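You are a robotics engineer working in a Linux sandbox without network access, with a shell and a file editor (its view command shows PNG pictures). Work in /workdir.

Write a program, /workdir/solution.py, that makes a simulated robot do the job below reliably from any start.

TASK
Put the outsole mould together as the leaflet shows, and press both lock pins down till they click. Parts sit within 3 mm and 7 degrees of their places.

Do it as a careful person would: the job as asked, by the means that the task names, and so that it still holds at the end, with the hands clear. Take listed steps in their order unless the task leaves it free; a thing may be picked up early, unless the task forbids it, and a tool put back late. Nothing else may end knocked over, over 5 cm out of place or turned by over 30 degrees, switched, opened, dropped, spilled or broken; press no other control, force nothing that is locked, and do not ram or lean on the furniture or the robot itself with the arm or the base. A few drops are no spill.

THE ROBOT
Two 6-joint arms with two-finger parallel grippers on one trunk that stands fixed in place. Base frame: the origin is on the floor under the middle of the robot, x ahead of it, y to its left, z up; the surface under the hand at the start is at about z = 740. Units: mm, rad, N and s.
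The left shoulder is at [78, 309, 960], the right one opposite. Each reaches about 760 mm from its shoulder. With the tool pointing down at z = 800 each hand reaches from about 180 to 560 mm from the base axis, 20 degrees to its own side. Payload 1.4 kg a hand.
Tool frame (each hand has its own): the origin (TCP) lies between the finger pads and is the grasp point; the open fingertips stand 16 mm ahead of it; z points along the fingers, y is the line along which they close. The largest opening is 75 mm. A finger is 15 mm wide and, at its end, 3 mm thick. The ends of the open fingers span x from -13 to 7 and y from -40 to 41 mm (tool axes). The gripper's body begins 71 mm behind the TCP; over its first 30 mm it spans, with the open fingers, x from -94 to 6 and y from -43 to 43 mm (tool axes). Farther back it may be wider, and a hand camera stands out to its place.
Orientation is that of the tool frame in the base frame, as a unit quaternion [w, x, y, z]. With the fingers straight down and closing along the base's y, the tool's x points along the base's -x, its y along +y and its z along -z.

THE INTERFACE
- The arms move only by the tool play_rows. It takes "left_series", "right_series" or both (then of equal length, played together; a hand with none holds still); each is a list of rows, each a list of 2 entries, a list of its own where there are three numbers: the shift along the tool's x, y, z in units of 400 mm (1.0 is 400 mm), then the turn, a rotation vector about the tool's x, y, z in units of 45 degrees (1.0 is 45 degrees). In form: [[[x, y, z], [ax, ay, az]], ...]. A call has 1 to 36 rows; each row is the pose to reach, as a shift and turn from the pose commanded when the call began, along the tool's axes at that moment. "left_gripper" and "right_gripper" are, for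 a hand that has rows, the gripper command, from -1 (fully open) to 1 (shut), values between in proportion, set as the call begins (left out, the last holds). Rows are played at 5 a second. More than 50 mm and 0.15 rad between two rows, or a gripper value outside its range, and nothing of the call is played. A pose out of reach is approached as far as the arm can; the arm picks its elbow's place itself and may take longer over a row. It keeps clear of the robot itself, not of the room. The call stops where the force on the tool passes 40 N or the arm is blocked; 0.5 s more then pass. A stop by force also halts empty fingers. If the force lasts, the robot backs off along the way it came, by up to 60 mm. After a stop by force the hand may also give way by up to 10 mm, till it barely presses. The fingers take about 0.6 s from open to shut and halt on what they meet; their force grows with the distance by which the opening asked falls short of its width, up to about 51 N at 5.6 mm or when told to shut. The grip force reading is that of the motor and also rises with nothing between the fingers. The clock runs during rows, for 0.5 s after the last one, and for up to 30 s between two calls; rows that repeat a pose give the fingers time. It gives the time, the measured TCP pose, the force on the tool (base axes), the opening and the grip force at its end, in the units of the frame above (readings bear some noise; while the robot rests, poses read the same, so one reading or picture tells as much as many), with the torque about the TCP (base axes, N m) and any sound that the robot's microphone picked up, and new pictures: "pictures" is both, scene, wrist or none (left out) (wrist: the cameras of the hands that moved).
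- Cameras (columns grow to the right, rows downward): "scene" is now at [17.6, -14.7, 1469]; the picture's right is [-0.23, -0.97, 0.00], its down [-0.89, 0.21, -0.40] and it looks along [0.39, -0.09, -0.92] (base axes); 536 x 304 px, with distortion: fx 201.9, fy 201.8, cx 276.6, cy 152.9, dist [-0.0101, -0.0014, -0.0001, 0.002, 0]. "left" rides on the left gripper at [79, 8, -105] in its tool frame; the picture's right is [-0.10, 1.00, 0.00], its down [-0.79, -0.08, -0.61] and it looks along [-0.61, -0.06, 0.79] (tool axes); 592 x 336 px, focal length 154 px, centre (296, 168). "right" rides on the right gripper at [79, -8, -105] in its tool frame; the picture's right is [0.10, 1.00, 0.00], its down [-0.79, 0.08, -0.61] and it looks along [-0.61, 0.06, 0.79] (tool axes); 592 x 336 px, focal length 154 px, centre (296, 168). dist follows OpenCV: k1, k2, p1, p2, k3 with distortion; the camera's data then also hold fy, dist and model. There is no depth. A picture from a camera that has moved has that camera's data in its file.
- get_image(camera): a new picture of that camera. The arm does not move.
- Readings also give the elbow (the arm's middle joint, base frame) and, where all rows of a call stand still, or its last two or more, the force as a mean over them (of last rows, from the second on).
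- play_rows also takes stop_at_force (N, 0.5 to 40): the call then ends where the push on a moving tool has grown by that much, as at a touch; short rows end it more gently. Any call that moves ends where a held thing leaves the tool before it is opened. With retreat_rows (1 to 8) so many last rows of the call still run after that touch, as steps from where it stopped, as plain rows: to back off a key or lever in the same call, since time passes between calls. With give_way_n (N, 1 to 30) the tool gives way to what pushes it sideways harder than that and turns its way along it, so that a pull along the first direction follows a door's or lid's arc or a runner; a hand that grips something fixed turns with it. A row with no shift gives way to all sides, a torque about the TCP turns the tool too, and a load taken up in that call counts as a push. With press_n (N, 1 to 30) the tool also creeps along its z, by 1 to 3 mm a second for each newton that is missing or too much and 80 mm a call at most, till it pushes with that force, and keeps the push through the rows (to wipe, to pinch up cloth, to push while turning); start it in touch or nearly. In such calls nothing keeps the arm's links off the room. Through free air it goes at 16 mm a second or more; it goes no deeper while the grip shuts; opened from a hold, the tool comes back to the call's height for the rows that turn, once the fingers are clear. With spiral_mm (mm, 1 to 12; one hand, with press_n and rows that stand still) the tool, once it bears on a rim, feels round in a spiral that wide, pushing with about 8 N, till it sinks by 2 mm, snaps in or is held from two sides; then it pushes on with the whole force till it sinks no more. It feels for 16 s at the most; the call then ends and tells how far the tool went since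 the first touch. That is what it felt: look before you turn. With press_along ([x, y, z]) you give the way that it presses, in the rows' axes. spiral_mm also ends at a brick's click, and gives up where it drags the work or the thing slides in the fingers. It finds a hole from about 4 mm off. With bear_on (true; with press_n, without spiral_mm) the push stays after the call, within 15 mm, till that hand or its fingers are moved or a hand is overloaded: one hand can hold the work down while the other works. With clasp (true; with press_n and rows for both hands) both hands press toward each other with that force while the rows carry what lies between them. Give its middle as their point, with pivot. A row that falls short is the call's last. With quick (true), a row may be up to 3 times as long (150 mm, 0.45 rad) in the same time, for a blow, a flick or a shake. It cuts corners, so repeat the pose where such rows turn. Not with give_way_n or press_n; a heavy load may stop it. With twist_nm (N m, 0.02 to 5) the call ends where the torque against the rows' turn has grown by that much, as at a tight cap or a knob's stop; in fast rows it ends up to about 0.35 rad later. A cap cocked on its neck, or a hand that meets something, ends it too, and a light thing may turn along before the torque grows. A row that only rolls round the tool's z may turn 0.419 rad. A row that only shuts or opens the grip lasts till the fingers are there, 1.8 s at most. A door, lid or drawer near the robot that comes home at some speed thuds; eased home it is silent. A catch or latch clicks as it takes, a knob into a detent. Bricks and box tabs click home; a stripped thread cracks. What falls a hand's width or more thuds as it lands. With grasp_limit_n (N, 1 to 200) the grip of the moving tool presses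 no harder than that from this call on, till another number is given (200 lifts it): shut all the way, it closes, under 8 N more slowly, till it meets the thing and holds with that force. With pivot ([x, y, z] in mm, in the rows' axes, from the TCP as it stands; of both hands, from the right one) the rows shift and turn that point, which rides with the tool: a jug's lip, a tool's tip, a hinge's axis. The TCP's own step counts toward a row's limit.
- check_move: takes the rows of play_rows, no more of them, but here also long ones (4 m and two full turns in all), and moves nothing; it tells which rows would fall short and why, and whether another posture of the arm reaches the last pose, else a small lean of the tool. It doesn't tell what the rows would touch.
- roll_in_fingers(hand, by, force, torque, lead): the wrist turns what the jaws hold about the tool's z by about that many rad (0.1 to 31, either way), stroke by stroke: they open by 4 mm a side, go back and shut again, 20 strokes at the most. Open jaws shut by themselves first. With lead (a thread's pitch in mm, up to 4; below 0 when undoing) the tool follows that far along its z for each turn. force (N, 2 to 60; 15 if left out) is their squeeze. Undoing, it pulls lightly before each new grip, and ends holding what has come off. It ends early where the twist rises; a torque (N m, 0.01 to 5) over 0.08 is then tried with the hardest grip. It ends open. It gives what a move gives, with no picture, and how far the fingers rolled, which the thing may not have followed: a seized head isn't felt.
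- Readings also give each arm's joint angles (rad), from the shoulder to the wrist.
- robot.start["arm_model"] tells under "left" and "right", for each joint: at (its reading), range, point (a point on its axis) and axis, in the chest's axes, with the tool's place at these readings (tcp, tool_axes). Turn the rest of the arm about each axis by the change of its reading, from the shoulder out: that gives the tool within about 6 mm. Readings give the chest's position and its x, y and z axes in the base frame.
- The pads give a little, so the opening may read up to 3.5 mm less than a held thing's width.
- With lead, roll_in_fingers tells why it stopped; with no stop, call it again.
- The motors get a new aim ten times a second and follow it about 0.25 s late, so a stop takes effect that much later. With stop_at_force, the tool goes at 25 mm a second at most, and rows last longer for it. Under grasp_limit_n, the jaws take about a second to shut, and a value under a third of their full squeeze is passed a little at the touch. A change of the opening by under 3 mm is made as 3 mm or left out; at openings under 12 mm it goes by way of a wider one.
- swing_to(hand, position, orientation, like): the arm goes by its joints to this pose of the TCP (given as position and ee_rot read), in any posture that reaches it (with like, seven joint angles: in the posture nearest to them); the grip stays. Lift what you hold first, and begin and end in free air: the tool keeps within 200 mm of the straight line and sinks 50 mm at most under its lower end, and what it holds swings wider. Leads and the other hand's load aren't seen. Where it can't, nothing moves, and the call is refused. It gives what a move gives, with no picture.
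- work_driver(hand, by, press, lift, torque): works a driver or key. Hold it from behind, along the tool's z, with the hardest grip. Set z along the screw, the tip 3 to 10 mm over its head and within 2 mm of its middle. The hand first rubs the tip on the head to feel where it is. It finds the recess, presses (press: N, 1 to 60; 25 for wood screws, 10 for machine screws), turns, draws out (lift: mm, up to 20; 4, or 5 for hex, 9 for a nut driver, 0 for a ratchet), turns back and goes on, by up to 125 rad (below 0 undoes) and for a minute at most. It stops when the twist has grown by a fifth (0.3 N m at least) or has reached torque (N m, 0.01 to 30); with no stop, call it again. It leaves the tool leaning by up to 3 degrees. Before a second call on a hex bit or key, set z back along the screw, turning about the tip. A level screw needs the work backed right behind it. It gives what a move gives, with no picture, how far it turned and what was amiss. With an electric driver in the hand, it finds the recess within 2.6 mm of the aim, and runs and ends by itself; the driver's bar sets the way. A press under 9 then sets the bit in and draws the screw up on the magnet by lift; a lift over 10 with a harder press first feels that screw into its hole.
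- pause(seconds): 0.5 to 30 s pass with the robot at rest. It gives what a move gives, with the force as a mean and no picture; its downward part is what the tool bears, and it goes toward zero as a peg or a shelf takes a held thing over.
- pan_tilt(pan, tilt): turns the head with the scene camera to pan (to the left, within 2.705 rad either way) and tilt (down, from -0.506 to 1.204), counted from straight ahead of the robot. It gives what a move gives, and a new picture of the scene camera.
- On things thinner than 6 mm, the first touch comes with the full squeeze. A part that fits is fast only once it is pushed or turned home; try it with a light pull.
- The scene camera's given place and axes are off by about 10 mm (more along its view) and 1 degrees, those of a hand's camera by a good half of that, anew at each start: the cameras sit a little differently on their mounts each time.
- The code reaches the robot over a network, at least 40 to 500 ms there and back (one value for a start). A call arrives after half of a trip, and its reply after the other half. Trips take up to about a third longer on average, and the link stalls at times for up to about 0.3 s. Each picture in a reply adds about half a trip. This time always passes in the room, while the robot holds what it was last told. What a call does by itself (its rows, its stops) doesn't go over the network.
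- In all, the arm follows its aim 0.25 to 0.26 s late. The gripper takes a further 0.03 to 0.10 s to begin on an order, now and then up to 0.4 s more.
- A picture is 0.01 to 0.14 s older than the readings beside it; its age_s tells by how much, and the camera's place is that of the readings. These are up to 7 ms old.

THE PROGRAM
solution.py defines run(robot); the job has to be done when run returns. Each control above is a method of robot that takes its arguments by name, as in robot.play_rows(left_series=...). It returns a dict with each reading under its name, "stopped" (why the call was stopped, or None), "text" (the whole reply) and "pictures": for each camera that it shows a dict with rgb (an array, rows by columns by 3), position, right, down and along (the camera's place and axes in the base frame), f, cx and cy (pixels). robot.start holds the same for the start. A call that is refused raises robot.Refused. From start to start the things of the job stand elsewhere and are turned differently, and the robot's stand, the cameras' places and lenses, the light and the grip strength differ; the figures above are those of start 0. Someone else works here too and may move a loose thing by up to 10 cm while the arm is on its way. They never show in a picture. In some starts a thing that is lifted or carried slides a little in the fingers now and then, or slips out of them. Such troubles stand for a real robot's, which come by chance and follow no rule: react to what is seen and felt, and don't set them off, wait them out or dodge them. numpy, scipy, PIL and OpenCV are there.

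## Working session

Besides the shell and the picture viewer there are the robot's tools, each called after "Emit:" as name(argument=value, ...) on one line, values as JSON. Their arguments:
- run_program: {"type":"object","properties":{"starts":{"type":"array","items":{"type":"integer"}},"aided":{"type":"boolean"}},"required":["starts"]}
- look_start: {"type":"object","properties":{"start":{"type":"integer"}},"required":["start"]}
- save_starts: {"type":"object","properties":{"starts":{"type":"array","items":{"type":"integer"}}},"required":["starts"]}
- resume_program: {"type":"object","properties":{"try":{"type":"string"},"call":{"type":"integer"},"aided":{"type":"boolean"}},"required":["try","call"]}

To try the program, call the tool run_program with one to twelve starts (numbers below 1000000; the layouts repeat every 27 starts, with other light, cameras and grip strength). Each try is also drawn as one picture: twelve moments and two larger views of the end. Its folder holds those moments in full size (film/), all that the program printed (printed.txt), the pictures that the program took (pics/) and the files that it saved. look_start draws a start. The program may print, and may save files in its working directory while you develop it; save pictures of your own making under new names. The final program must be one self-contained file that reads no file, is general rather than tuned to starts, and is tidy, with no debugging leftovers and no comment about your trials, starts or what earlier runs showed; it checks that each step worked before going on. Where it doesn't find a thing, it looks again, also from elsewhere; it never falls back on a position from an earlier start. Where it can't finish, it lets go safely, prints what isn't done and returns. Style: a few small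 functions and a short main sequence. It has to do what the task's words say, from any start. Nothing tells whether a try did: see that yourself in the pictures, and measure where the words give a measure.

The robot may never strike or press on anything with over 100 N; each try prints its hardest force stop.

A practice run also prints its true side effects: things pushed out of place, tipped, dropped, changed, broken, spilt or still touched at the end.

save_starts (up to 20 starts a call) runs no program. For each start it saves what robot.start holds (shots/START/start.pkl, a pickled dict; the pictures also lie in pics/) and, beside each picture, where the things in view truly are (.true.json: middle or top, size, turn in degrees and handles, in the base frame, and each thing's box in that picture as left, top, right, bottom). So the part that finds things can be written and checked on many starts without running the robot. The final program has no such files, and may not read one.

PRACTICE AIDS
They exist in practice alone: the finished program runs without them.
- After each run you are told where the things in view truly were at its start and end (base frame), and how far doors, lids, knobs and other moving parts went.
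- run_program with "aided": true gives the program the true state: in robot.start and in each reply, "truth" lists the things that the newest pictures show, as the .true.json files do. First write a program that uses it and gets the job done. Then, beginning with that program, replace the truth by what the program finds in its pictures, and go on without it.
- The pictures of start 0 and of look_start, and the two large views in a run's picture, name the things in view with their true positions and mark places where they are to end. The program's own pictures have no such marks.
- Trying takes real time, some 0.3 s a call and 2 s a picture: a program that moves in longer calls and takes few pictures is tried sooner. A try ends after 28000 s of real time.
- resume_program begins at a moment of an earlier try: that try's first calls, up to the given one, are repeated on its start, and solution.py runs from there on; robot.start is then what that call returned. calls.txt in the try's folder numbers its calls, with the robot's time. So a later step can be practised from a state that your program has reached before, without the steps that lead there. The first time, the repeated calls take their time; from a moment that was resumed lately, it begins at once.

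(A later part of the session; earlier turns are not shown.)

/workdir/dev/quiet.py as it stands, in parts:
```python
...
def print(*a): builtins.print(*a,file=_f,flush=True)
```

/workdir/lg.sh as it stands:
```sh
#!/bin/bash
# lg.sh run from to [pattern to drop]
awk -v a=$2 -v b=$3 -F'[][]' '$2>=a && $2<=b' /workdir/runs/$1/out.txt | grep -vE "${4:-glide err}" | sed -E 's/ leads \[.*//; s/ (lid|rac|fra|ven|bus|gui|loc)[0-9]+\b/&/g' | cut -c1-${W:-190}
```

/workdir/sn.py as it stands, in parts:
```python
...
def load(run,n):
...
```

```bash
cd /workdir; cat src/30_vision.py src/40_filter.py
```

```text
# ---------------------------------------------------------------- pictures

FINGER_RIDGE = np.array([(6.9, 3.05, 14), (7, 7.4, -11), (7.3, 23.7, -50)])
FINGER_BACK = np.array([(-12.8, 0.92, 13), (-42.6, 0.92, -34)])
FINGER_END = np.array([(6.9, 0.9, 16.1), (6.9, 1.8, 16.1)])
FINGER_OUTLINE = np.array([*FINGER_END, *FINGER_RIDGE, (9, 24, -72), (-55, 0, -56), *FINGER_BACK[::-1]])
BODY_FRONT = np.array([(7, -52, -56), (7, 52, -56), (25, 62, -95), (25, -62, -95)])
BODY = np.array(list(itertools.product((-94, 25), (-52, 52), (-62, -160))))
GREYS = ('pale', 'paper', 'steel')


def finger_points(points, width, side):
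    return (np.asarray(points, float) + (0, width / 2, 0)) * (1, side, 1)


def ramp(values, low, high):
    return np.clip((values - low) / (high - low), 0, 1).astype(np.float32)


def sampled(image, pixels):
    pixels = np.float32(pixels)
    return cv2.remap(image, pixels[..., 0], pixels[..., 1], cv2.INTER_CUBIC, borderMode=cv2.BORDER_REPLICATE)


def hidden(points, eye, things):
    """Which of the points one of the things hides from the eye."""
    covered, rays = np.zeros(len(points), bool), unit(points - eye)
    for thing in things:
        back = inverse(thing.where())
        near = norm(np.cross(rays, moved(thing.where(), thing.middle) - eye), axis=1) < norm(thing.extent)
        for prism in thing.prisms if near.any() else ():
            covered[near] |= prism.hides(moved(back, points[near]), moved(back, eye))
    return covered


class View:
    """A picture from a hand's camera, with its colours judged against the table's."""

    def __init__(self, arm, picture):
        self.arm, self.focal = arm, picture['f']
        self.centre = np.array([picture['cx'], picture['cy']]) - 0.5
        self.rgb = cv2.GaussianBlur(np.float32(picture['rgb']), (0, 0), 0.6)
        self.size = np.array(self.rgb.shape[1::-1])
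        self.place()
        logs = np.log(self.rgb + 6)
        colour = np.dstack([logs[..., 0] - logs[..., 1], logs[..., 1] - logs[..., 2], logs[..., 1]])
        warm, yellow, light = np.moveaxis(colour - self.table_colour(colour), -1, 0)
        lit = ramp(light, -2.0, -1.4)
        self.tones = {
            'green': ramp(-warm, 0.15, 0.45),
            'pale': ramp(-yellow - warm, 0.08, 0.25) * ramp(warm, -0.4, -0.25) * lit,
            'paper': ramp(-yellow - warm, 0.04, 0.12) * ramp(light, -0.5, -0.25),
            'steel': ramp(-yellow - warm, 0, 0.2) * ramp(warm, -0.4, -0.25),
            'yellow': ramp(yellow, 0.15, 0.5) * ramp(yellow - warm, 0, 0.25),
            'brown': ramp(warm + yellow, 0.08, 0.24) * ramp(warm, 0.03, 0.1) * ramp(yellow - warm, -0.6, -0.3) * lit,
            'copper': ramp(warm, 0.25, 0.45),
            'red': ramp(warm - yellow, 0.4, 0.9),
            'dark': 1 - ramp(light, -1.3, -0.6)}

    def place(self):
        """Takes over the filter's present idea of the camera's pose."""
        self.tool, self.mount = self.arm.tool(), self.arm.mount()
        self.camera = self.tool @ self.mount
        mask = np.zeros(self.size[::-1], np.uint8)
        for arm in (self.arm, self.arm.other):
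            fingers = [finger_points(FINGER_OUTLINE, arm.width, side) for side in (-1, 1)]
            for part in fingers + [BODY_FRONT if arm is self.arm else BODY]:
                corners = moved(arm.tool(), part)
                if arm is self.arm:
                    cv2.fillPoly(mask, [np.int32(np.round(self.pixels(corners)))], 1)
                elif moved(inverse(self.camera), corners)[:, 2].min() > 20:
                    cv2.fillPoly(mask, [cv2.convexHull(np.int32(np.round(self.pixels(corners))))], 1)
        self.open = cv2.dilate(mask, np.ones((5, 5), np.uint8)) == 0

    def table_colour(self, colour):
        """The commonest colour where the table should be; its hue is kept from picture to picture."""
        rows, columns = np.mgrid[4:self.size[1]:6, 4:self.size[0]:6]
        spots = self.on_level(np.dstack([columns, rows]), 0)
        seen = colour[rows, columns][self.open[rows, columns] & (np.abs(spots[..., 0] + 80) < 450)
                                     & (np.abs(spots[..., 1] + 40) < 190)]
        hue = self.arm.table_hue
        if hue is None:
            hue = np.median(seen[seen[:, 2] > np.percentile(seen[:, 2], 40), :2], 0)
        alike = seen[norm(seen[:, :2] - hue, axis=1) < 0.08]
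        if len(alike) > 150:
            self.arm.table_hue = np.median(alike[:, :2], 0)
            self.arm.table_light = np.percentile(alike[:, 2], 65)
        return np.float32([*self.arm.table_hue, self.arm.table_light])

    def pixels(self, points):
        local = moved(inverse(self.camera), points)
        return local[..., :2] / np.maximum(local[..., 2:], 1) * self.focal + self.centre

    def on_level(self, pixels, height):
        """Where the rays through the pixels meet the level plane at this height."""
        rays = np.concatenate([(pixels - self.centre) / self.focal, np.ones_like(pixels[..., :1])], -1)
        rays = rays @ self.camera[:3, :3].T
        return self.camera[:3, 3] + rays * (height - self.camera[2, 3]) / np.minimum(rays[..., 2:], -0.01)

    def inside(self, pixels):
        return ((pixels > 3) & (pixels < self.size - 4)).all(-1)

    def shows(self, points):
        """Which points lie in the picture and are not behind the gripper."""
        pixels = self.pixels(points)
        shown = self.inside(pixels)
        shown[shown] = self.open[tuple(np.int32(np.round(pixels[shown])).T[::-1])]
        return shown

    def edge_offsets(self, pixels, normals, tone, spread):
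        """How far along each normal the likeliest edge lies, and how clear it is (0 to 1).

        tone is the colour expected on the inner side, or None for an edge of any colours.
        """
        reach = min(2.5 * spread.max() + 1, 16)
        steps = np.arange(-reach - 2, reach + 2.01, 0.5)
        lines = pixels[:, None] + normals[:, None] * steps[:, None]
        colours = sampled(self.rgb, lines)
        rise = norm(colours[:, 2:] - colours[:, :-2], axis=2)
        level = (norm(colours[:, :-6], axis=2) + norm(colours[:, 6:], axis=2)) / 2 + 30
        before, here, after = rise[:, 1:-3], rise[:, 2:-2], rise[:, 3:-1]
        clear = ramp(here / level, 0.02, 0.16 if tone in ('', 'pale', 'paper', 'dark') else 0.07) * (here >= before) * (here > after)
        if tone not in ('', 'steel'):
            tones = sampled(self.tones[tone], lines)
            clear = clear * ramp(tones[:, :-6] - tones[:, 6:], -0.05 if tone in GREYS else 0.05, 0.3)
        steps = steps[3:-3]
        best = (clear * np.sqrt(here) * np.exp(-0.5 * (steps / spread[:, None]) ** 2)).argmax(1)
        before, here, after, clear = (a[np.arange(len(best)), best] for a in (before, here, after, clear))
        fine = 0.25 * (before - after) / np.minimum(before - 2 * here + after, -1e-6)
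        return steps[best] + np.clip(fine, -0.5, 0.5), clear * (np.abs(steps[best]) < 2.5 * spread + 1)

    def plan_view(self, tone, middle, radius, height, step, known):
        """A tone on a level square seen from above: 1 where it is, -1 where not, 0 where unseen or known."""
        marks = 2 * self.tones[tone] - 1
        for thing in known:
            corners = moved(thing.where(), thing.corners)
            corners = corners[moved(inverse(self.camera), corners)[:, 2] > 15]
            if len(corners) and (tone in GREYS or thing.prisms[0].tone not in GREYS):
                hull = cv2.convexHull(np.int32(np.round(self.pixels(corners))))
                cv2.fillPoly(marks, [hull], 0)
                cv2.polylines(marks, [hull], True, 0, 4)
        offsets = np.arange(-round(radius / step), round(radius / step) + 1) * step
        points = np.stack(np.broadcast_arrays(middle[0] + offsets, middle[1] + offsets[:, None], height), -1)
        plan = sampled(marks, self.pixels(points)) * self.shows(points)
        if radius < 150:
            plan[plan < 0] *= ~hidden(points[plan < 0], self.camera[:3, 3], known)
        return plan

    def shadow(self, points, height):
        """Where the points appear in a plan view at this height."""
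        eye = self.camera[:3, 3]
        return (eye + (points - eye) * (height - eye[2]) / np.minimum(points[:, 2:] - eye[2], -5))[:, :2]

    def stencil(self, prisms, where, spot, radius, step):
        """Weights that add up to 1 over a plan view about the spot in which just these prisms stand out."""
        side = 2 * round(radius / step) + 1
        mask = np.zeros((side, side), np.uint8)

        def cells(loop, z):
            flat = self.shadow(moved(where, np.c_[loop, np.full(len(loop), z)]), spot[2])
            return np.int32(np.round(((flat - spot[:2]) / step + side // 2) * 16))

        for prism in prisms:
            loops = [cells(prism.outline, prism.top)]
            if prism.shows == 'silhouette':
                loops = [cv2.convexHull(np.vstack(loops + [cells(prism.outline, prism.bottom)]))]
            elif prism.bottom == 0:
                loops += [cells(hole, prism.top) for hole in prism.holes]
            cv2.fillPoly(mask, loops, 1, shift=4)
        brush = cv2.getStructuringElement(cv2.MORPH_ELLIPSE, (7, 7))
        outer, inner = cv2.dilate(mask, brush) - mask, mask - cv2.erode(mask, brush, iterations=2)
        return np.float32(inner / max(inner.sum(), 1) - outer / max(outer.sum(), 1)) / 2

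    def search(self, name, guess, spot, radius, turns, known=(), more_views=()):
        """The best match for each turn of a guess about a spot, shifted within a radius; best first."""
        prisms = [prism for prism in SHAPES[name] if prism.tone]
        corners = moved(guess, corner_points(prisms))
        spot = np.array([*spot[:2], moved(guess, UP * prisms[0].top)[2]])
        margin = norm(self.shadow(corners, spot[2]) - spot[:2], axis=1).max() * 1.1 + 12
        step = 2.0 if margin > 120 else 1.0
        margin = round(min(margin, 250) / step) * step
        tones = {prism.tone: [like for like in prisms if like.tone == prism.tone] for prism in prisms}
        plans = [np.mean([view.plan_view(tone, spot, radius + margin, spot[2], step, known)
                          for view in (self, *more_views)], 0) for tone in tones]
        found = []
        for turn in turns:
            where = pose(spot, rot_z(turn)) @ pose(-spot) @ guess
            scores = sum(share * cv2.matchTemplate(plan, self.stencil(alike, where, spot, margin, step), cv2.TM_CCORR)
                         for share, alike, plan in zip((1,) if len(tones) == 1 else (0.7, 0.3), tones.values(), plans))
            _, score, _, cell = cv2.minMaxLoc(scores)
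            found.append((score, pose([*(np.array(cell) - len(scores) // 2) * step, 0]) @ where))
        return sorted(found, key=lambda match: -match[0])

    def blobs(self, tone, known):
        """Area and middle of the patches of a tone on the table that the known things do not explain."""
        plan = np.uint8(self.plan_view(tone, (0, 0), 500, 8, 2, known) > 0.1)
        _, _, stats, middles = cv2.connectedComponentsWithStats(plan)
        return [(4 * area, middle) for area, middle in zip(stats[1:, 4], 2 * middles[1:] - 500)
                if area > 10 and abs(middle[1]) < 275]


# ---------------------------------------------------------------- what is where

ARM_ERRORS = {
    'stand': np.array([100, 100, 2.5, 0.4 * DEG, 0.4 * DEG, 1 * DEG]),
    'offset': np.array([1.5, 2, 2, 2.5, 2.5, 2.5]) * DEG,
    'sag': np.array([0, 0.08, 0.15, 0.4, 0.4, 0.4]) * DEG,
    'play': np.array([0.05, 0.03, 0.03, 0.05, 0.05, 0.05]) * DEG,
    'lash': np.array([0, 0, 0, 0.08, 0.08, 0.08]) * DEG,
    'wobble': np.array([0.1, 0.08, 0.08, 0.15, 0.15, 0.15]) * DEG,
    'mount': np.array([6, 6, 8, 0.5 * DEG, 0.5 * DEG, 0.5 * DEG])}
USUAL_ERRORS = {
    'sag': np.array([0, 0.02, 0.04, 0.35, 0.45, 0.3]) * DEG,
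    'play': np.array([-0.15, -0.02, 0, -0.03, -0.04, -0.03]) * DEG,
    'lash': np.array([0, 0, 0, 0.09, 0.08, 0.08]) * DEG}
# How far the outline of a thing may be shifted and swollen in one picture (pixels), and its size be off (mm²).
OUTLINE_ERRORS = np.array([0.16, 0.16, 1.4, 70])
TABLE_HEIGHT = 740
ALUMINIUM = 2.65e-5  # N per mm³


def matched(misfits, clear):
    """How well each edge of a thing was found; its outline as a whole may have swollen or shrunk a little."""
    swelling = np.clip(misfits @ clear / (clear.sum() + 4), -0.8, 0.8)
    return clear * (np.abs(misfits - swelling) < 1)


class ArmModel:
    """Where an arm's tool and camera truly are, given its joint readings."""

    def __init__(self, name, reading):
        self.name, self.side = name, 1 if name == 'left' else -1
        self.shoulder = pose((60, 300 * self.side, 960))
        self.stand = pose((0, -520, -TABLE_HEIGHT), rot_z(90 * DEG)) @ self.shoulder
        self.errors = {key: np.zeros(6) + USUAL_ERRORS.get(key, 0) for key in ARM_ERRORS}
        self.table_hue = self.table_light = self.angles = self.load = self.other = None
        self.direction, self.travel = np.zeros(6), np.zeros(6)
        self.read(reading)

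    def read(self, reading):
        j, mirror = reading[self.name + '_joint angles'], -self.side
        angles = np.array([mirror * j[0], j[1], j[3] - 90 * DEG, j[4], mirror * (90 * DEG - j[5]), mirror * j[6]])
        if self.angles is not None:
            self.direction = np.clip(self.direction + (angles - self.angles) / (0.2 * DEG), -1, 1)
            self.travel += np.abs(angles - self.angles)
        self.angles, self.width = angles, reading[self.name + '_width']

    def causes(self, angles):
        """What each kind of joint error is proportional to."""
        load = gravity_torques(angles)
        return {'offset': 1, 'sag': load, 'play': self.direction, 'lash': np.tanh(load / 0.08), 'wobble': 1}

    def bias(self, angles):
        return sum(self.errors[key] * cause for key, cause in self.causes(angles).items())

    def root(self):
        return nudged(self.stand, self.errors['stand'])

    def tool(self, angles=None):
        angles = self.angles if angles is None else angles
        return self.root() @ chain(angles + self.bias(angles))[0]

    def mount(self):
        along, right = np.array([-0.609, -0.06 * self.side, 0.791]), np.array([-0.098 * self.side, 0.995, 0])
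        axes = Rotation.from_matrix(np.c_[right, np.cross(along, right), along]).as_matrix()
        return nudged(pose((79.3, 7.8 * self.side, -105.4), axes), self.errors['mount'])


class Thing:
    """A part on the table or in the mould; while it is held, its pose is counted from the tool."""

    def __init__(self, name, where):
        self.name, self.prisms, self.pose, self.holder = name, SHAPES[name], where, None
        self.corners = corner_points(self.prisms)
        self.middle = (self.corners.max(0) + self.corners.min(0)) / 2
        self.extent = self.corners.max(0) - self.middle
        self.weight = ALUMINIUM * sum(prism.volume for prism in self.prisms)

    def where(self):
        return self.holder.tool() @ self.pose if self.holder else self.pose

    def top(self):
        return moved(self.where(), UP * self.prisms[0].top)


class World:
    """A Kalman filter over the arms' errors and the things' poses, fed with edges in pictures."""

    def __init__(self, arms):
        self.arms, self.things, self.slots, self.covariance = arms, [], {}, np.zeros((0, 0))
        for arm, other in zip(arms, arms[::-1]):
            arm.other = other
            for key, spread in ARM_ERRORS.items():
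                self.doubt((arm, key), spread)
        self.base = self.add('base', pose(), np.zeros(6))

    def doubt(self, key, spread, afresh=False):
        """Adds uncertainty to an entry of the filter, or starts the entry afresh."""
        if key not in self.slots:
            self.slots[key] = slice(len(self.covariance), len(self.covariance) + len(spread))
            self.covariance = np.pad(self.covariance, (0, len(spread)))
        slot = self.slots[key]
        if afresh:
            self.covariance[slot, :] = self.covariance[:, slot] = 0
        self.covariance[slot, slot] += np.diag(np.square(spread)) if np.ndim(spread) == 1 else spread @ spread.T

    def add(self, name, where, spread):
        self.things.append(Thing(name, where))
        self.doubt(self.things[-1], spread)
        return self.things[-1]

    def remove(self, thing):
        gone = self.slots.pop(thing)
        self.things.remove(thing)
        self.covariance = np.delete(np.delete(self.covariance, gone, 0), gone, 1)
        self.slots = {key: slice(6 * k, 6 * k + 6) for k, key in enumerate(self.slots)}

    def shift(self, change):
        for key, slot in self.slots.items():
            if isinstance(key, Thing):
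                key.pose = nudged(key.pose, change[slot]) if change[slot].any() else key.pose
            else:
                key[0].errors[key[1]] += change[slot]

    def age(self, arm):
        """Lets the arm's wobble drift by as much as its joints have moved."""
        kept = np.exp(-0.06 - arm.travel.sum() / 2 - arm.travel / (0.05, 0.4, 0.4, 0.4, 0.2, 0.2))
        slot = self.slots[arm, 'wobble']
        self.covariance[slot, :] *= kept[:, None]
        self.covariance[:, slot] *= kept
        arm.errors['wobble'] *= kept
        self.doubt((arm, 'wobble'), ARM_ERRORS['wobble'] * np.sqrt(1 - kept ** 2))
        arm.travel = np.zeros(6)

    def tool_rates(self, arm):
        """The tool's twist for each entry of the filter."""
        rates, root = np.zeros((6, len(self.covariance))), arm.root()
        joints = np.kron(np.eye(2), root[:3, :3]) @ jacobian(arm.angles + arm.bias(arm.angles))
        for key, cause in arm.causes(arm.angles).items():
            rates[:, self.slots[arm, key]] = joints * cause
        rates[:, self.slots[arm, 'stand']] = carried_twist(root, arm.tool())
        return rates

    def hand_over(self, thing, arm):
        """Counts a thing's pose from this arm's tool from now on, or from the mould if arm is None."""
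        tool, where, slot = (arm or thing.holder).tool(), thing.where(), self.slots[thing]
        rates = carried_twist(tool, where) @ self.tool_rates(arm or thing.holder)
        turn, change = np.kron(np.eye(2), tool[:3, :3]), np.eye(len(self.covariance))
        change[slot] = turn.T @ (change[slot] - rates) if arm else turn @ change[slot] + rates
        self.covariance = change @ self.covariance @ change.T
        (arm or thing.holder).load = thing if arm else None
        thing.holder, thing.pose = arm, inverse(tool) @ where if arm else where

    def visible_edges(self, view, thing):
        """Rows of point, direction and outer side for the thing's edges in view, and their tones.

        A plate's outline against another plate is left out, and at the pocket's rim its top edge stands in for it.
        """
        where, eye = thing.where(), view.camera[:3, 3]
        rows, tones = [], []
        for prism in thing.prisms:
            if prism.tone:
                edges = prism.edges(moved(inverse(where), eye))
                rows.append(edges[:, :9])
                tones += ['' if hole else prism.tone for hole in edges[:, 9]]
        rows, tones = np.vstack(rows).reshape(-1, 3, 3) @ where[:3, :3].T, np.array(tones, str)
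        rows[:, 0] += where[:3, 3]
        seen = np.ones(len(rows), bool)
        if thing.name in PLATE_X:
            sunk = self.base.prisms[0].distance(rows[:, 0]) < 2.5
            rows[sunk, 0] += thing.prisms[0].top * where[:3, 2]
            tones[sunk] = ''
            plates = [other for other in self.things if other is not thing and other.name in PLATE_X]
            seen = sunk | ~hidden(3 * rows[:, 0] - 2 * eye, eye, plates)
        seen &= view.shows(rows[:, 0])
        seen[seen] = ~hidden(rows[seen, 0], eye, self.things)
        return rows[seen], tones[seen]

    @staticmethod
    def finger_edges(view):
        rows = []
        for side in (-1, 1):
            for line, outward in ((FINGER_RIDGE, (0.3, side, 0.5)), (FINGER_BACK, (-1, -side, 0.5)),
                                  (FINGER_END, (1, 0, 1))):
                line = finger_points(line, view.arm.width, side)
                for a, b in zip(line, line[1:]):
                    count = int(norm(b - a) / 6) + 3
                    rows += [(a + (b - a) * (k + 0.5) / count, unit(b - a), outward) for k in range(count)]
        rows = np.array(rows) @ view.tool[:3, :3].T
        rows[:, 0] += view.tool[:3, 3]
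        return rows, np.full(len(rows), 'dark')

    def edge_rates(self, view, thing, rows):
        """Each edge's pixel, and how far it moves for each outline error and each entry of the filter."""
        points, along, outward = rows.transpose(1, 0, 2)
        arm, axes, rays = view.arm, view.camera[:3, :3], points - view.camera[:3, 3]
        planes = np.cross(along, rays)
        planes *= np.sign((planes * outward).sum(1))[:, None] / norm(planes @ axes[:, :2], axis=1)[:, None]
        pixels, normals = view.pixels(points), planes @ axes[:, :2]
        gain = planes * view.focal / (rays @ axes[:, 2:])

        def about(frame, axes=np.eye(4)):
            return np.hstack([gain, np.cross(points - frame[:3, 3], gain)]) @ np.kron(np.eye(2), axes[:3, :3])

        holder = thing.holder if thing else arm
        rates = np.zeros((len(points), len(self.covariance)))
        if holder is not arm:
            rates -= about(view.tool) @ self.tool_rates(arm)
            if holder:
                rates += about(holder.tool()) @ self.tool_rates(holder)
        if thing:
            rates[:, self.slots[thing]] += about(thing.where(), holder.tool() if holder else np.eye(4))
        rates[:, self.slots[arm, 'mount']] -= about(view.camera, view.tool)
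        farther = (moved(thing.where(), thing.middle) - view.camera[:3, 3]) / thing.extent.max() ** 2 if thing else 0 * UP
        return pixels, np.c_[normals, np.ones(len(points)), gain @ farther], rates

    def measure(self, view, thing, covariance, narrowing):
        """Looks for a thing's edges near their expected places; None stands for the fingers."""
        rows, tones = self.visible_edges(view, thing) if thing else self.finger_edges(view)
        pixels, normals, rates = self.edge_rates(view, thing, rows)
        spread = np.clip(np.sqrt(np.abs((rates @ covariance * rates).sum(1))) * narrowing, 0.9, 6)
        offsets, clear = np.zeros((2, len(rows)))
        for tone in set(tones):
            k = tones == tone
            offsets[k], clear[k] = view.edge_offsets(pixels[k], normals[k, :2], tone, spread[k])
        return rates, normals, offsets, clear, spread

    def observe(self, view, things, hint=None, least=-1):
        """Fits the things to the picture; gives the share of each one's edges that was found (-1: unseen).

        hint is an entry of the filter and a change to it from which the fit begins. The fit is taken
        back if the share of all edges is under least, and the second result tells whether it was kept.
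        """
        prior, total = self.covariance, np.zeros(len(self.covariance))
        if hint:
            total[self.slots[hint[0]]] = hint[1]
            self.shift(total)
            view.place()
        for narrowing in (1.3, 0.7, 0.35, 0.15, 0):
            measured = [self.measure(view, thing, prior, narrowing) for thing in things]
            step = np.zeros(len(prior))
            for round_ in range(3):
                weight, pull = np.zeros_like(prior), np.zeros(len(prior))
                for rates, normals, offsets, clear, spread in measured:
                    misfit = (offsets - rates @ step) / (spread * (1.5, 0.8, 0.6)[round_])
                    shares = clear / (1 + misfit ** 2) / spread * min(2, 120 / (len(clear) + 1))
                    both = np.c_[rates, normals, offsets]
                    sums = both.T @ (both * shares[:, None])
                    own = slice(len(prior), -1)
                    sums -= sums[:, own] @ np.linalg.solve(sums[own, own] + np.diag(OUTLINE_ERRORS ** -2.0), sums[own])
                    weight += sums[:len(prior), :len(prior)]
                    pull += sums[:len(prior), -1]
                posterior = np.linalg.solve(np.eye(len(prior)) + prior @ weight, prior)
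                step = posterior @ (pull + weight @ total) - total
            self.shift(step)
            total += step
            view.place()
        found = [matched(offsets - rates @ step, clear) for rates, _, offsets, clear, _ in measured]
        kept = sum(map(sum, found)) > least * sum(map(len, found))
        if kept:
            self.covariance = (posterior + posterior.T) / 2
        else:
            self.shift(-total)
            view.place()
        return [edges.mean() if len(edges) > 8 else -1 for edges in found], kept

    def find_fingers(self, view):
        """Learns how the camera sits on its mount from where the fingers stand in the picture."""
        rows, _ = self.finger_edges(view)
        normals = self.edge_rates(view, None, rows)[1][:, :2]
        shifts = np.mgrid[-18:19:2, -18:19:2, -22:23:2].reshape(3, -1).T
        pixels = view.pixels(rows[:, 0] - (shifts @ view.tool[:3, :3].T)[:, None])
        light = np.log(view.rgb[..., 1] + 10)
        contrast = np.clip(sampled(light, pixels + 2.5 * normals) - sampled(light, pixels - 2.5 * normals), -0.5, 0.5)
        hint = (view.arm, 'mount'), np.r_[shifts[contrast.sum(1).argmax()], 0, 0, 0]
        return self.observe(view, [None], hint)[0][0]

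    def find_base(self, view):
        """Ties the arm to the mould by the base in the picture; tells whether it was found."""
        found = view.search('base', pose(), (0, 0), 160, np.arange(-12, 13, 3) * DEG)[0][1]
        root = view.arm.root()
        hint = (view.arm, 'stand'), twist_between(root, inverse(found) @ root)
        return self.observe(view, [self.base], hint, least=0.55)[0][0] >= 0.55
```

```bash
cd /workdir; python3 an.py 062_start8 062_start9 062_start11 062_start12 062_start13 | cut -c1-3500
```

```text
## 062_start8

62:0 stamp rc4w11p20/20 ok | 112:1 arch rc6w37p20/20 ok | 156:2 heel rc10w43p0/0>T lc5w43p0/0 <187 the left arm fell short: out of reach> lc5w43p0/0 <197 the left arm fell short: out of reach> lc5w43p0/0 <259 the left arm fell short: out of reach> lc5w43p0/0 <287 the left arm fell short: out of reach> lc5w43p0/0 <300 the left arm fell short: out of reach> <312 no hand can look there> lc5w43p0/0 <359 the left arm fell short: out of reach> lc5w43p0/0 <387 the left arm fell short: out of reach> <390 the heel is not in its place>
## 062_start9

44:0 stamp rc14w11p45/45 ok | 90:1 arch rc10w37p40/40 ok | 128:2 heel rc11w43p45/45 ok | 172:3 ball rc8w59p35/35 ok | 206:4 toe rc10w57p30/30 STOP@219 <220 the right arm fell short: stopped in row 2 (right ha> rc11w57p30/30 ok | 257:5 filler lc5w24p25/25 ok | 297:6 guide pin lc6w10p45/45 slid@312 ok | 332:7 guide pin lc4w10p30/30 ok | 368:8 frame rc8w7p30/30 ok | 406:9 lid lc10w12p50/50 slid@430 slid@437 ok | 457:10 bush lc5w24p30/30 G(-94,0,40)t0  | 515:11 vent lc6w13p40/40 V(59,1,60)t1y-120 G(94,-0,40)t1  | 551:12 vent lc5w13p25/26 G(-94,0,40)t0 V(-65,1,61)t1y-90  | 587:13 lock pin DRAG@589 lc14w20p5/5>T rc8w20p-35/56 V(59,1,60)t0y-120 G(94,-0,40)t1 L(120,-0,52)t1  (thud) | 680:14 lock pin lc15w20p5/5>T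 slid@699 rc9w20p-35/56 slid@720 slid@724 G(-94,0,40)t0 L(-119,1,49)t0  | 771:mend UNSEATED@780 | 780:11 vent DRAG@785 DRAG@794 DRAG@803 DRAG@813 DRAG@822 DRAG@831 DRAG@844 <844 no hand can reach the vent> DRAG@849 <849 no hand can reach the vent> <852 the vent is not in its place>
## 062_start11

47:0 stamp rc9w11p45/45 ok | 81:1 arch rc9w37p-5/-5>T lc5w37p25/25 ok | 147:2 heel rc26w46p50/50>T lc8w43p30/30 ok | 207:3 ball rc15w33p-5/-5>T rc9w59p40/40 ok | 265:4 toe rc17w32p25/25>T rc13w57p40/40 <302 the toe is not between the fingers> lc16w32p-5/-5>T lc16w57p0/0>T lc16w32p10/10>T rc12w57p40/40 x@407 slid@413 x@424 x@440 x@457 x@472 x@489 x@503 <504 the toe does not go in> rc12w57p40/40 ok | 554:5 filler rc8w24p45/45 ok | 593:6 guide pin lc5w10p40/40 ok | 631:7 guide pin lc4w10p30/30 ok | 666:8 frame lc9w7p30/30 ok | 700:9 lid lc7w36p30/30 ok | 763:10 bush lc5w24p30/30 G(-94,-1,40)t1  | 804:11 vent lc5w13p35/35 V(59,-1,60)t1y-134 G(94,-1,40)t3  | 841:12 vent lc4w13p25/25 G(-94,-1,40)t1 V(-66,-2,61)t1y-165  | 879:13 lock pin lc15w20p15/15>T rc8w20p-35/56 slid@921 slid@925 slid@932 V(59,-1,60)t0y-134 G(94,-1,40)t2 L(119,-1,51)t1  | 956:14 lock pin lc13w20p-25/66 G(-94,-1,40)t2 V(-66,-2,60)t0y-164 L(-118,-1,48)t1  | 1007:mend UNSEATED@1017 | 1017:12 vent DRAG@1035 rc17w13p50/51 <1181 the vent is not between the fingers> DRAG@1541 <1541 no hand can reach the vent> DRAG@2019 <2019 no hand can reach the vent> DRAG@2022 <2022 no hand can reach the vent> DRAG@2025 <2025 no hand can reach the vent> DRAG@2028 <2028 no hand can reach the vent> DRAG@2031 <2031 no hand can reach the vent> <2034 the vent is not in its place>
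## 062_start12

50:0 stamp rc7w11p45/45 ok | 119:1 arch rc10w37p15/15>T lc4w37p20/20 ok | 180:2 heel rc14w45p35/35>T lc7w43p-10/-10 ok | 241:3 ball lc20w34p40/40>T slid@256 lc10w59p-20/-20 ok | 297:4 toe rc13w57p45/45 ok | 334:5 filler rc10w24p50/50 ok | 373:6 guide pin lc4w10p30/30 ok | 410:7 guide pin lc5w10p35/35 STOP@423 <424 the left arm fell short: stopped in row 5 (left hand> rc13w10p55/55 <488 the guide pin is not where it was> rc13w10p55/55 <509 the guide pin is not where it was> rc13w10p55/55 <674 the guide pin is not where it was> rc13w10p55/55 <681 the guide pin is not where it was> rc13w10p55/55 <726 the guide pin is not where it was> rc13w10p55/55 <739 the guide pin is not where it was> rc21w10p40/40>T <757 the guide pin is not between the fingers> <760 the guide pin is not in its place>
## 062_start13

56:0 stamp <62 no hand can look there> rc10w11p-40/-40 <81 the right arm fell short: out of reach> rc4w11p25/25 ok | 121:1 arch rc10w37p30/30 ok | 160:2 heel rc12w43p30/30>T slid@180 lc6w43p-5/-5 ok | 228:3 ball rc10w59p0/0>T lc6w59p10/10 ok | 287:4 toe rc13w32p25/25>T lc8w57p10/10 x@341 slid@347 x@359 x@377 x@391 x@405 x@426 x@447 <448 the toe does not go in> lc8w57p10/10 x@490 slid@496 x@507 x@521 x@537 x@552 slid@566 x@566 x@584 <585 the toe does not go in> lc8w57p10/10 x@632 x@653 x@670 x@687 x@702 x@716 x@732 <733 the toe does not go in> lc8w57p10/10 slid@761 slid@763 ok | 784:5 filler rc6w24p35/35 ok | 821:6 guide pin lc3w10p20/20 ok | 856:7 guide pin lc2w10p10/10 ok | 888:8 frame rc6w7p25/25 ok | 929:9 lid lc8w12p-10/-10 ok | 995:10 bush lc3w24p5/5 G(-94,0,40)t1  | 1043:11 vent lc3w13p15/15 V(59,-1,61)t3y-150 G(94,-1,40)t2  | 1082:12 vent lc4w13p0/0 G(-94,0,40)t1 V(-65,0,61)t0y166  | 1124:13 lock pin lc17w20p0/0>T lc7w20p-35/56 slid@1169 slid@1173 V(59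,-0,60)t0y-149 G(94,-0,40)t1 L(121,-0,48)t1  | 1204:14 lock pin lc14w20p-5/-5>T lc8w20p-35/56 G(-94,0,40)t0 V(-65,0,60)t0y167 L(-119,0,50)t1  | 1278:mend (snap) pressed@1304 True  V(59,-1,60)t0y-149 G(94,-0,40)t1 L(119,-0,16)t1  (snap) pressed@1323 True  G(-94,0,40)t2 V(-65,0,60)t0y167 L(-119,0,16)t1  | 1323:mend
```

```bash
cd /workdir; W=230 ./lg.sh 062_start8 176 200 NOTHING; python3 - <<'E'
import pickle,numpy as np
st,LOG=pickle.load(open('runs/062_start8/log.pkl','rb'))
for n in (185,186,195,196):
    name,kw,o=LOG[n]; print(n,name,[len(v) for k,v in kw.items() if 'series' in k]); print('   ',o['text'][:700].replace('\n',' | '))
E
```

```text
[176]  urge lag [-2.2 -0.6 2.3] [0.2 0.4 0. ] F [-3.3 0.7 3.3] heel [-72.3 -220.5 0.8] up [0.4 -0.2] yaw 0.0 err [-0.4 -0.4 -0.2] 
[178]  grip 50.9 moved [0. 0. 0.] w 51.1 T [-68. -221.3 18.9]
[179]  glide err [-1.1 0.2 -1.5] [-0.1 -0.1 0.1] F [0.2 0.5 -1.4] T [-69.1 -221. 47.4]
[181] look r [-70. -221. 47.] inn [-0.8 0.4 0.6] bas86 lid84 rac87 fra88 arc3 hee94 q3 -0.2 | 
[185] look l [-41. -195. 53.] inn [-0.3 0.1 -0. ] bas82 lid58 fra82 q3 0.2 | 
[185]  recognise [-69. -215. 0.] heel@0:0.96 heel@95:0.54 arch@-175:0.44 -> heel [-72.5 -222.4 0. ] yaw 0.0 up [0. 0.] true err [-0.8 -2.2 0. ] yaw 0 tilt 0
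[185] == plan heel [-72.8 -221.4 -0. ] yaw -0.7 up [0. -0.] true err [-1. -1.2 -0. ] yaw 0 tilt 0 | l c4.9 w43 p0/0 y-1/0 o55 tilt0.00 -> heel [-53. -0. 23.] 0.3s
[186] SOUND left hand out of reach, approached as far as the arm can: row 7 (row 7: the arm would meet the robot's body; short by 5.0 mm and 0.087 rad)
[187] TROUBLE the left arm fell short: out of reach
[187] == recover 55.1
[190]  glide err [-1.4 -0.5 -1.3] [-0.2 0.4 0. ] F [0.3 -0.4 -2.4] T [-65.3 -212.9 108.7]
[192] look l [-112. -211. 91.] inn [-0.8 -0.3 -0.1] bas62 fra62 sta52 arc53 q3 1.0 | 
[195] look l [-33. -211. 54.] inn [1.4 -0.3 -0.2] bas70 fra91 sta82 arc62 q3 0.2 | 
[195]  recognise [-61. -212. 0.] heel@-0:0.91 heel@95:0.47 heel@-115:0.43 -> heel [-73. -222. 0.] yaw 0.0 up [0. 0.] true err [-1.3 -1.8 0. ] yaw 0 tilt 0
[195] == plan heel [-72.7 -222.2 0. ] yaw 0.2 up [0. -0.] true err [-1. -2. 0.] yaw 0 tilt 0 | l c4.9 w43 p0/0 y0/0 o55 tilt0.00 -> heel [-53. -0. 23.] 0.3s
[196] SOUND left hand out of reach, approached as far as the arm can: row 4 (row 4: the arm would meet the robot's body; short by 3.0 mm and 0.017 rad)
[197] TROUBLE the left arm fell short: out of reach
[197] == recover 55.1
[200]  glide err [-0.5 0.1 -0.1] [-0.1 0.2 0. ] F [-0. -0.4 -2.3] T [-48.1 -214.7 109.9]
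185 play_rows [12]
    t: 552.3 | left_position: [225.6, 64.9, 795.7] | left_ee_rot: [-0.012, 0.649, 0.76, -0.025] | left_wrist_force: [1.3, -2.3, -0.4] | left_torque: [0.07, 0.02, 0.02] | left_width: 55.1 | left_grasp_force: 0.1 | left_joint angles: [0.988, 0.454, 0.0, 2.049, 0.649, 1.515, -0.426] | left_elbow: [134.8, 187.0, 1197.0] | left hand out of reach, approached as far as the arm can: row 7 (row 7: the arm would meet the robot's body; short by 5.0 mm and 0.087 rad) | right_position: [260.0, -441.4, 966.7] | right_ee_rot: [0.035, 0.296, 0.954, -0.02] | right_wrist_force: [1.7, -1.7, 0.7] | right_torque: [-0.04, 0.04, 0.01] | right_width: 51.1 | right_grasp_force: 0.0 | right_joint angles: [-0.602, -0.007, 0.0, 1.874, 1.196, 1.588, -0.002
186 swing_to []
    t: 553.3 | left_position: [225.7, 65.6, 795.2] | left_ee_rot: [-0.014, 0.649, 0.76, -0.025] | left_wrist_force: [0.9, 0.0, 1.2] | left_torque: [0.07, -0.02, -0.02] | left_width: 55.1 | left_grasp_force: 0.1 | left_joint angles: [0.986, 0.456, 0.0, 2.049, 0.649, 1.517, -0.428] | left_elbow: [134.8, 187.0, 1197.0] | right_position: [259.9, -441.3, 966.7] | right_ee_rot: [0.035, 0.296, 0.954, -0.02] | right_wrist_force: [1.9, -0.6, 0.3] | right_torque: [0.0, 0.03, 0.04] | right_width: 51.1 | right_grasp_force: 0.1 | right_joint angles: [-0.602, -0.007, 0.0, 1.874, 1.196, 1.588, -0.002] | right_elbow: [75.1, -310.1, 1223.9] | chest position: [-0.0, -0.2, 959.9] | chest axes: [[1.0, 0.0, 0.0], [0.0, 1.0, 0.0], [0.0, 0.0, 1.0]] | head
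195 play_rows [10]
    t: 583.1 | left_position: [224.5, 49.2, 796.2] | left_ee_rot: [-0.03, 0.671, 0.741, 0.001] | left_wrist_force: [1.0, -4.1, -0.4] | left_torque: [0.08, 0.0, 0.03] | left_width: 55.1 | left_grasp_force: 0.1 | left_joint angles: [1.044, 0.529, 0.0, 1.937, 0.731, 1.555, -0.429] | left_elbow: [137.1, 167.9, 1188.0] | left hand out of reach, approached as far as the arm can: row 4 (row 4: the arm would meet the robot's body; short by 3.0 mm and 0.017 rad) | right_position: [259.6, -440.7, 966.5] | right_ee_rot: [0.034, 0.297, 0.954, -0.019] | right_wrist_force: [2.6, -1.2, 0.5] | right_torque: [-0.01, 0.04, 0.01] | right_width: 51.1 | right_grasp_force: 0.0 | right_joint angles: [-0.604, -0.009, 0.0, 1.876, 1.196, 1.587, -0.002]
196 swing_to []
    t: 584.0 | left_position: [223.8, 50.0, 796.2] | left_ee_rot: [-0.03, 0.671, 0.741, 0.002] | left_wrist_force: [-1.9, 3.7, 0.0] | left_torque: [-0.01, 0.01, 0.01] | left_width: 55.1 | left_grasp_force: 0.0 | left_joint angles: [1.044, 0.527, 0.0, 1.941, 0.731, 1.557, -0.429] | left_elbow: [137.1, 167.9, 1188.0] | right_position: [259.6, -440.7, 966.5] | right_ee_rot: [0.034, 0.297, 0.954, -0.019] | right_wrist_force: [1.5, -1.7, 0.0] | right_torque: [-0.03, 0.07, 0.02] | right_width: 51.1 | right_grasp_force: 0.0 | right_joint angles: [-0.604, -0.009, 0.0, 1.876, 1.196, 1.587, -0.002] | right_elbow: [75.1, -310.1, 1223.9] | chest position: [-0.0, -0.2, 959.9] | chest axes: [[1.0, 0.0, 0.0], [0.0, 1.0, 0.0], [0.0, 0.0, 1.0]] | he
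```

```bash
cd /workdir; cat tl.py; W=260 ./lg.sh 062_start9 640 682 "glide err"; 
```

```text
# tl.py run from to names : true places call by call (mould frame)
import sys,pickle,numpy as np,re
run,a,b=sys.argv[1],int(sys.argv[2]),int(sys.argv[3]); pat=sys.argv[4]
st,LOG=pickle.load(open(f'runs/{run}/log.pkl','rb'))
def th(o):
    t=o.get('truth') or []
    return t['things'] if isinstance(t,dict) else t
B=None
for o in [st]+[l[2] for l in LOG]:
    for t in th(o):
        if t['name']=='pouring bush' and B is None: B=np.array([t['centre'][0]+104,t['centre'][1]-324.7,740])
if B is None or len(sys.argv)>5:
    B=np.array([float(x) for x in sys.argv[5].split(',')]) if len(sys.argv)>5 and ',' in sys.argv[5] else [v[1]['base'] for v in pickle.load(open(f'runs/{run}/check.pkl','rb')).values()][0]
for i in range(a,min(b,len(LOG))+1):
    n,kw,o=LOG[i-1]; s=''
    for t in th(o):
        if re.search(pat,t['name']):
            p=t['centre']-B; s+=f" {t['name'].split()[-1][:3] if 'pin' not in t['name'] and 'plate' not in t['name'] else t['name'][:3]}({-p[1]:.0f},{p[0]:.0f},{p[2]:.0f})y{t['yaw']+90:.0f}t{t['tilt']}"
    h='left' if 'left_series' in kw or kw.get('hand')=='left' else 'right'
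    f=o.get(h+'_wrist_force',[0,0,0])
    print(i,n[:5],h[0],len(kw.get(h+'_series',[])),f"F({-f[1]:.0f},{f[0]:.0f},{f[2]:.0f})",o.get('heard') or '',s)
[640] look l [12. -62. 153.] inn [0.2 -0.2 0.1] bas75 ven86 ven82 bus86 gui71 fra7 lid62 loc82 q3 0.4 | lock pin [120.5 -1. 79.1] up [0.2 -0.6] yaw 120.4 err [-1.7 -0.3 -0.9]
[641] look r [127. -9. 144.] inn [0.3 0.3 0.8] bas82 rac75 ven32 ven77 bus65 gui76 fra1 lid77 loc89 q3 0.5 | lock pin [121.6 -1. 79. ] up [0.7 -0.4] yaw 120.2 err [-0.3 -0.2 -1. ]
[652]  creep 10 [0.3 -0.6 -0.1] lock pin [121.1 -0.1 62.2] up [-0.1 -0.6] yaw 120.1 err [-1.3 -0.4 0.2] V(59,1,60)t0y-120 G(94,-0,40)t1 L(122,-0,63)t1 0.5,0.9,64 0.1,-1.6,61 0.1,-1.1,62 -2.3,3.7,66F0.5 -1.0,1.3,65 0.6,-1.1,62 -0.6,2.1,65 0.5,-0.7,62 0.3,-0.6,6
[653] look l [11. -63. 152.] inn [0.1 -0.4 -0.3] bas67 ven80 ven83 bus87 gui74 fra5 lid63 loc94 q3 0.4 | lock pin [121.4 -0.8 62. ] up [-0.4 -0.1] yaw 120.1 err [-1.1 -0.8 0. ]
[654] look r [126. -9. 126.] inn [0.7 -0.2 -0.6] bas84 rac76 ven28 ven60 bus66 gui81 fra3 lid80 loc74 q3 0.5 | lock pin [122.2 -0.8 61.6] up [-0.4 -0.1] yaw 120.0 err [-0.4 -0.8 -0.4]
[656]  creep 1 [0.3 0.4 0.4] lock pin [121.3 1.2 62.8] up [-0.1 -0.8] yaw 120.1 err [0.9 -0.2 -1.2] V(59,1,60)t0y-120 G(94,-0,40)t1 L(120,1,65)t1 
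[657] look l [11. -63. 151.] inn [0.2 0. 0.3] bas72 ven71 ven83 bus83 gui76 fra4 lid70 loc90 q3 0.4 | lock pin [120.8 1.9 63.1] up [0.1 -1.2] yaw 120.1 err [0.6 0.3 -0.9]
[658] look r [125. -8. 128.] inn [-0.5 -0.3 0. ] bas84 rac74 ven35 ven66 bus64 gui87 fra1 lid78 loc81 q3 0.5 | lock pin [120.3 1.8 63.5] up [0.2 -1.2] yaw 120.2 err [0.1 0.2 -0.5]
[658] == steered lock pin [120.3 1.8 63.5] up [0.2 -1.2] yaw 120.2 err [0.1 0.2 -0.5] V(59,1,60)t0y-120 G(94,-0,40)t1 L(120,1,65)t1 
[667]  creep 9 [-0.4 0.5 -0. ] lock pin [120.6 0.4 49.9] up [0.1 -0.7] yaw 120.1 err [0.3 0. -1.1] V(59,1,60)t0y-120 G(94,-0,40)t1 L(120,-0,52)t1 0.2,-0.9,60 0.5,-0.8,55 -0.5,1.2,54 -0.7,1.3,53 -0.7,1.7,53 -0.5,0.4,49F0.5 -0.3,-0.3,49F0.6 -0.4,0.5,51F0.9
[670]  creep 2 [0.3 0.1 -0.1] lock pin [120.2 -0.1 49.3] up [0.1 -0.8] yaw 120.1 err [-0. -0.5 -1.7] V(59,1,60)t0y-120 G(94,-0,40)t1 L(120,-0,52)t1 0.3,0.1,49
[671] look l [11. -64. 150.] inn [-0.2 -0.3 -0.5] bas72 ven79 ven81 bus86 gui85 fra12 lid61 loc88 q3 0.4 | lock pin [120.2 -0. 49.4] up [0.2 -1. ] yaw 120.1 err [0. -0.5 -1.6]
[672] look r [125. -9. 115.] inn [-0. 0. 0.] bas84 rac61 ven46 ven59 bus47 gui100 fra3 lid76 loc88 q3 0.5 | lock pin [120.1 0.5 49.9] up [0.1 -1.2] yaw 120.0 err [-0.2 -0.1 -1.1]
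[672] == steered lock pin [120.1 0.5 49.9] up [0.1 -1.2] yaw 120.0 err [-0.2 -0.1 -1.1] V(59,1,60)t0y-120 G(94,-0,40)t1 L(120,-0,52)t1 
[672] == caught lock pin [120.1 0.5 49.9] up [0.1 -1.2] yaw 120.0 err [-0.2 -0.1 -1.1] V(59,1,60)t0y-120 G(94,-0,40)t1 L(120,-0,52)t1 
[673] SOUND heard: thud
[673]  grip 26.5 moved [0. 0. 0.] w 26.5 T [124.8 -8.7 114.6]
[676] look l [11. -64. 150.] inn [-0.6 -0. 0.1] bas77 ven0 ven0 bus84 gui82 fra15 lid67 loc45 q3 0.4 | 
[677] look r [125. -8. 145.] inn [-0.1 0.5 0.7] bas83 rac72 ven0 ven0 bus82 gui76 fra1 lid84 loc36 q3 0.5 | 
[680] look r [125. 29. 152.] inn [-0.7 0.2 0.8] bas76 rac86 ven0 ven0 bus83 gui72 gui81 fra9 lid53 loc49 q3 -0.5 | 
[680] == seated True lock pin [119.3 2. 42.8] yaw 0.4 up [2. -1.3] true err [0.1 -0.7 3.8] yaw -31 tilt 5
[680] ===== done lock pin [119.3 2. 42.8] yaw 0.4 up [2. -1.3] true err [0.1 -0.7 3.8] yaw -31 tilt 5
[680] ===== 14 lock pin t 1449.6
```

```bash
cd /workdir; W=260 ./lg.sh 062_start11 975 1020 "glide err"; 
```

```text
[976]  grip 0 moved [0. -0.1 0.5] w 18.4 T [-425.2 -181.5 27.4]
[977] look l [-425. -182. 27.] inn [-0.1 -0.2 -0. ] rac95 loc65 q3 0.5 | lock pin [-480.3 -187.4 9.9] up [57. 6.2] yaw -145.6 err [-0.8 -1.1 -0.1]
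[979] look l [-426. -181. 57.] inn [-0. -0.4 -0.2] rac84 loc65 q3 0.5 | lock pin [-480.7 -186.2 39.7] up [57. 5.9] yaw -39.7 err [-1.2 -1. 0.7]
[979] == thread
[981] == watch [(array([-7., -52., 154.]), 45, 267, 80, 60)]
[982] look r [-6. -52. 155.] inn [0.1 -0.5 0.7] bas64 rac59 ven54 ven47 bus75 gui69 fra0 lid72 loc73 q3 0.1 | lock pin [-121.1 -2.8 78.1] up [-0. -1.2] yaw 75.4 err [-0.4 -1.4 0.1]
[983] look l [-127. -19. 134.] inn [-1.5 1.8 2.4] bas52 rac71 ven80 ven70 bus86 gui36 gui88 fra8 lid65 loc81 q3 0.7 | lock pin [-122.8 -1.7 78. ] up [0.1 -1.5] yaw 75.5 err [-2. -0.5 -0. ]
[986]  creep 2 [-0.1 -0.8 -1. ] lock pin [-120.2 -2.8 61.5] up [0.1 -0.7] yaw 75.7 err [-1.4 -0.2 0.5] G(-94,-1,40)t1 V(-66,-2,60)t0y-164 L(-119,-3,62)t1 -0.1,-0.8,62
[987] look r [-6. -52. 154.] inn [0.3 -0.4 -0.7] bas64 rac58 ven55 ven66 bus73 gui75 fra0 lid74 loc81 q3 0.1 | lock pin [-120.2 -3. 61.2] up [-0. -1.1] yaw 75.6 err [-1.5 -0.5 0.2]
[988] look l [-124. -20. 117.] inn [-0.1 -0.2 -0.5] bas52 rac73 ven62 ven66 bus83 gui43 gui84 fra5 lid68 loc86 loc89 q3 0.7 | lock pin [-120.3 -3.1 60.6] up [-0.1 -1.2] yaw 75.7 err [-1.7 -0.7 -0.4]
[988] == steered lock pin [-120.3 -3.1 60.6] up [-0.1 -1.2] yaw 75.7 err [-1.7 -0.7 -0.4] G(-94,-1,40)t1 V(-66,-2,60)t0y-164 L(-119,-3,62)t1 
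[994]  creep 6 [0.3 -0.4 0.2] lock pin [-119.7 -2. 51.2] up [0.1 -1.2] yaw 75.5 err [-1.9 -0.6 0.2] G(-94,-1,40)t2 V(-66,-2,60)t0y-164 L(-118,-2,52)t1 0.3,-1.6,57 -0.5,0.5,55 0.8,2.0,55 -0.6,-0.3,53F0.5 0.3,-0.4,51
[997]  creep 2 [0. -0.2 -0.4] lock pin [-120.1 -0.8 47.3] up [0.3 -0.7] yaw 75.5 err [-2.2 -0.2 0.3] G(-94,-1,40)t2 V(-66,-2,60)t0y-164 L(-118,-1,48)t1 0.0,-0.2,49
[998] look r [-6. -53. 153.] inn [-0.4 -0.1 0.8] bas63 rac55 ven43 ven65 bus74 gui56 fra0 lid70 loc59 q3 0.1 | lock pin [-120.1 -0.8 47.2] up [0.3 -0.7] yaw 75.5 err [-2.2 -0.2 0.2]
[999] look l [-123. -18. 104.] inn [0.2 -0.4 -0.5] bas56 rac85 ven52 ven62 bus83 gui51 gui75 fra11 lid71 loc86 loc96 q3 0.7 | lock pin [-119.5 -1.1 46.6] up [0.2 -1. ] yaw 75.5 err [-1.6 -0.6 -0.4]
[999] == steered lock pin [-119.5 -1.1 46.6] up [0.2 -1. ] yaw 75.5 err [-1.6 -0.6 -0.4] G(-94,-1,40)t2 V(-66,-2,60)t0y-164 L(-118,-1,48)t1 
[999] == caught lock pin [-119.5 -1.1 46.6] up [0.2 -1. ] yaw 75.5 err [-1.6 -0.6 -0.4] G(-94,-1,40)t2 V(-66,-2,60)t0y-164 L(-118,-1,48)t1 
[1000]  grip 26.4 moved [-0. -0.1 -0.2] w 26.3 T [-123.4 -17.8 103.5]
[1003] look r [-6. -54. 152.] inn [-0.2 -0.7 -0.8] bas63 rac58 ven0 ven69 bus92 gui72 fra0 lid68 loc28 q3 0.1 | 
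[1004] look l [-123. -18. 134.] inn [0.6 0.3 0.5] bas54 rac68 ven0 ven69 bus80 gui79 gui94 fra17 lid65 loc84 loc43 q3 0.7 | 
[1007] look l [-111. 18. 152.] inn [0.1 -0.6 -0.4] bas77 rac80 ven0 ven97 bus82 gui65 fra3 lid52 loc44 q3 -0.3 | 
[1007] == seated True lock pin [-119.3 -1.8 42.8] yaw 0.2 up [2.1 -3.5] true err [-0.5 -1.8 0.8] yaw 269 tilt 5
[1007] ===== done lock pin [-119.3 -1.8 42.8] yaw 0.2 up [2.1 -3.5] true err [-0.5 -1.8 0.8] yaw 269 tilt 5
[1007] ===== mend
[1009] look l [-25. 19. 122.] inn [0.6 0.4 0.8] bas79 ven0 ven96 bus99 gui73 gui89 fra6 lid49 loc91 loc29 q3 -0.5 | 
[1009] == seated True bush [-36.3 -1.2 51.3] yaw 0.1 up [0.2 0.1] true err [-1.6 -0.2 1.3] yaw -74 tilt 0
[1011] look l [49. -17. 135.] inn [-1.3 0. -1.5] bas71 ven0 ven92 bus96 gui81 fra1 lid47 loc68 q3 -0.2 | 
[1011] == seated True vent [58.5 -1.2 51.2] yaw 0.1 up [0.3 -0.8] true err [-0.7 -0.4 1.2] yaw -45 tilt 0
[1013] look l [-53. -17. 137.] inn [0.7 -0.2 0.4] bas95 rac82 ven0 ven92 bus92 gui47 gui78 fra2 lid51 loc71 q3 -0.3 | 
[1015] look l [-50. 16. 111.] inn [-0.1 0.4 0. ] bas74 ven0 ven84 bus85 gui97 gui57 fra4 lid49 loc92 loc53 q3 -0.4 | 
[1017] look l [-60. 23. 113.] inn [0.4 0.2 0.5] bas70 rac100 ven0 ven84 bus92 gui71 gui81 fra3 lid52 loc81 loc53 q3 -0.3 | 
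[1017] == seated False vent [-66.9 -1.3 51.1] yaw 0.0 up [-0. -0.9] true err [-30.2 -92.4 54.1] yaw -16 tilt 90
[1017] ===== 12 vent t 2201.4
[1019] look l [-295. -110. 172.] inn [-0.2 -0.4 -0. ] bas83 rac77 fra0 lid60 q3 -0.1 | 
```

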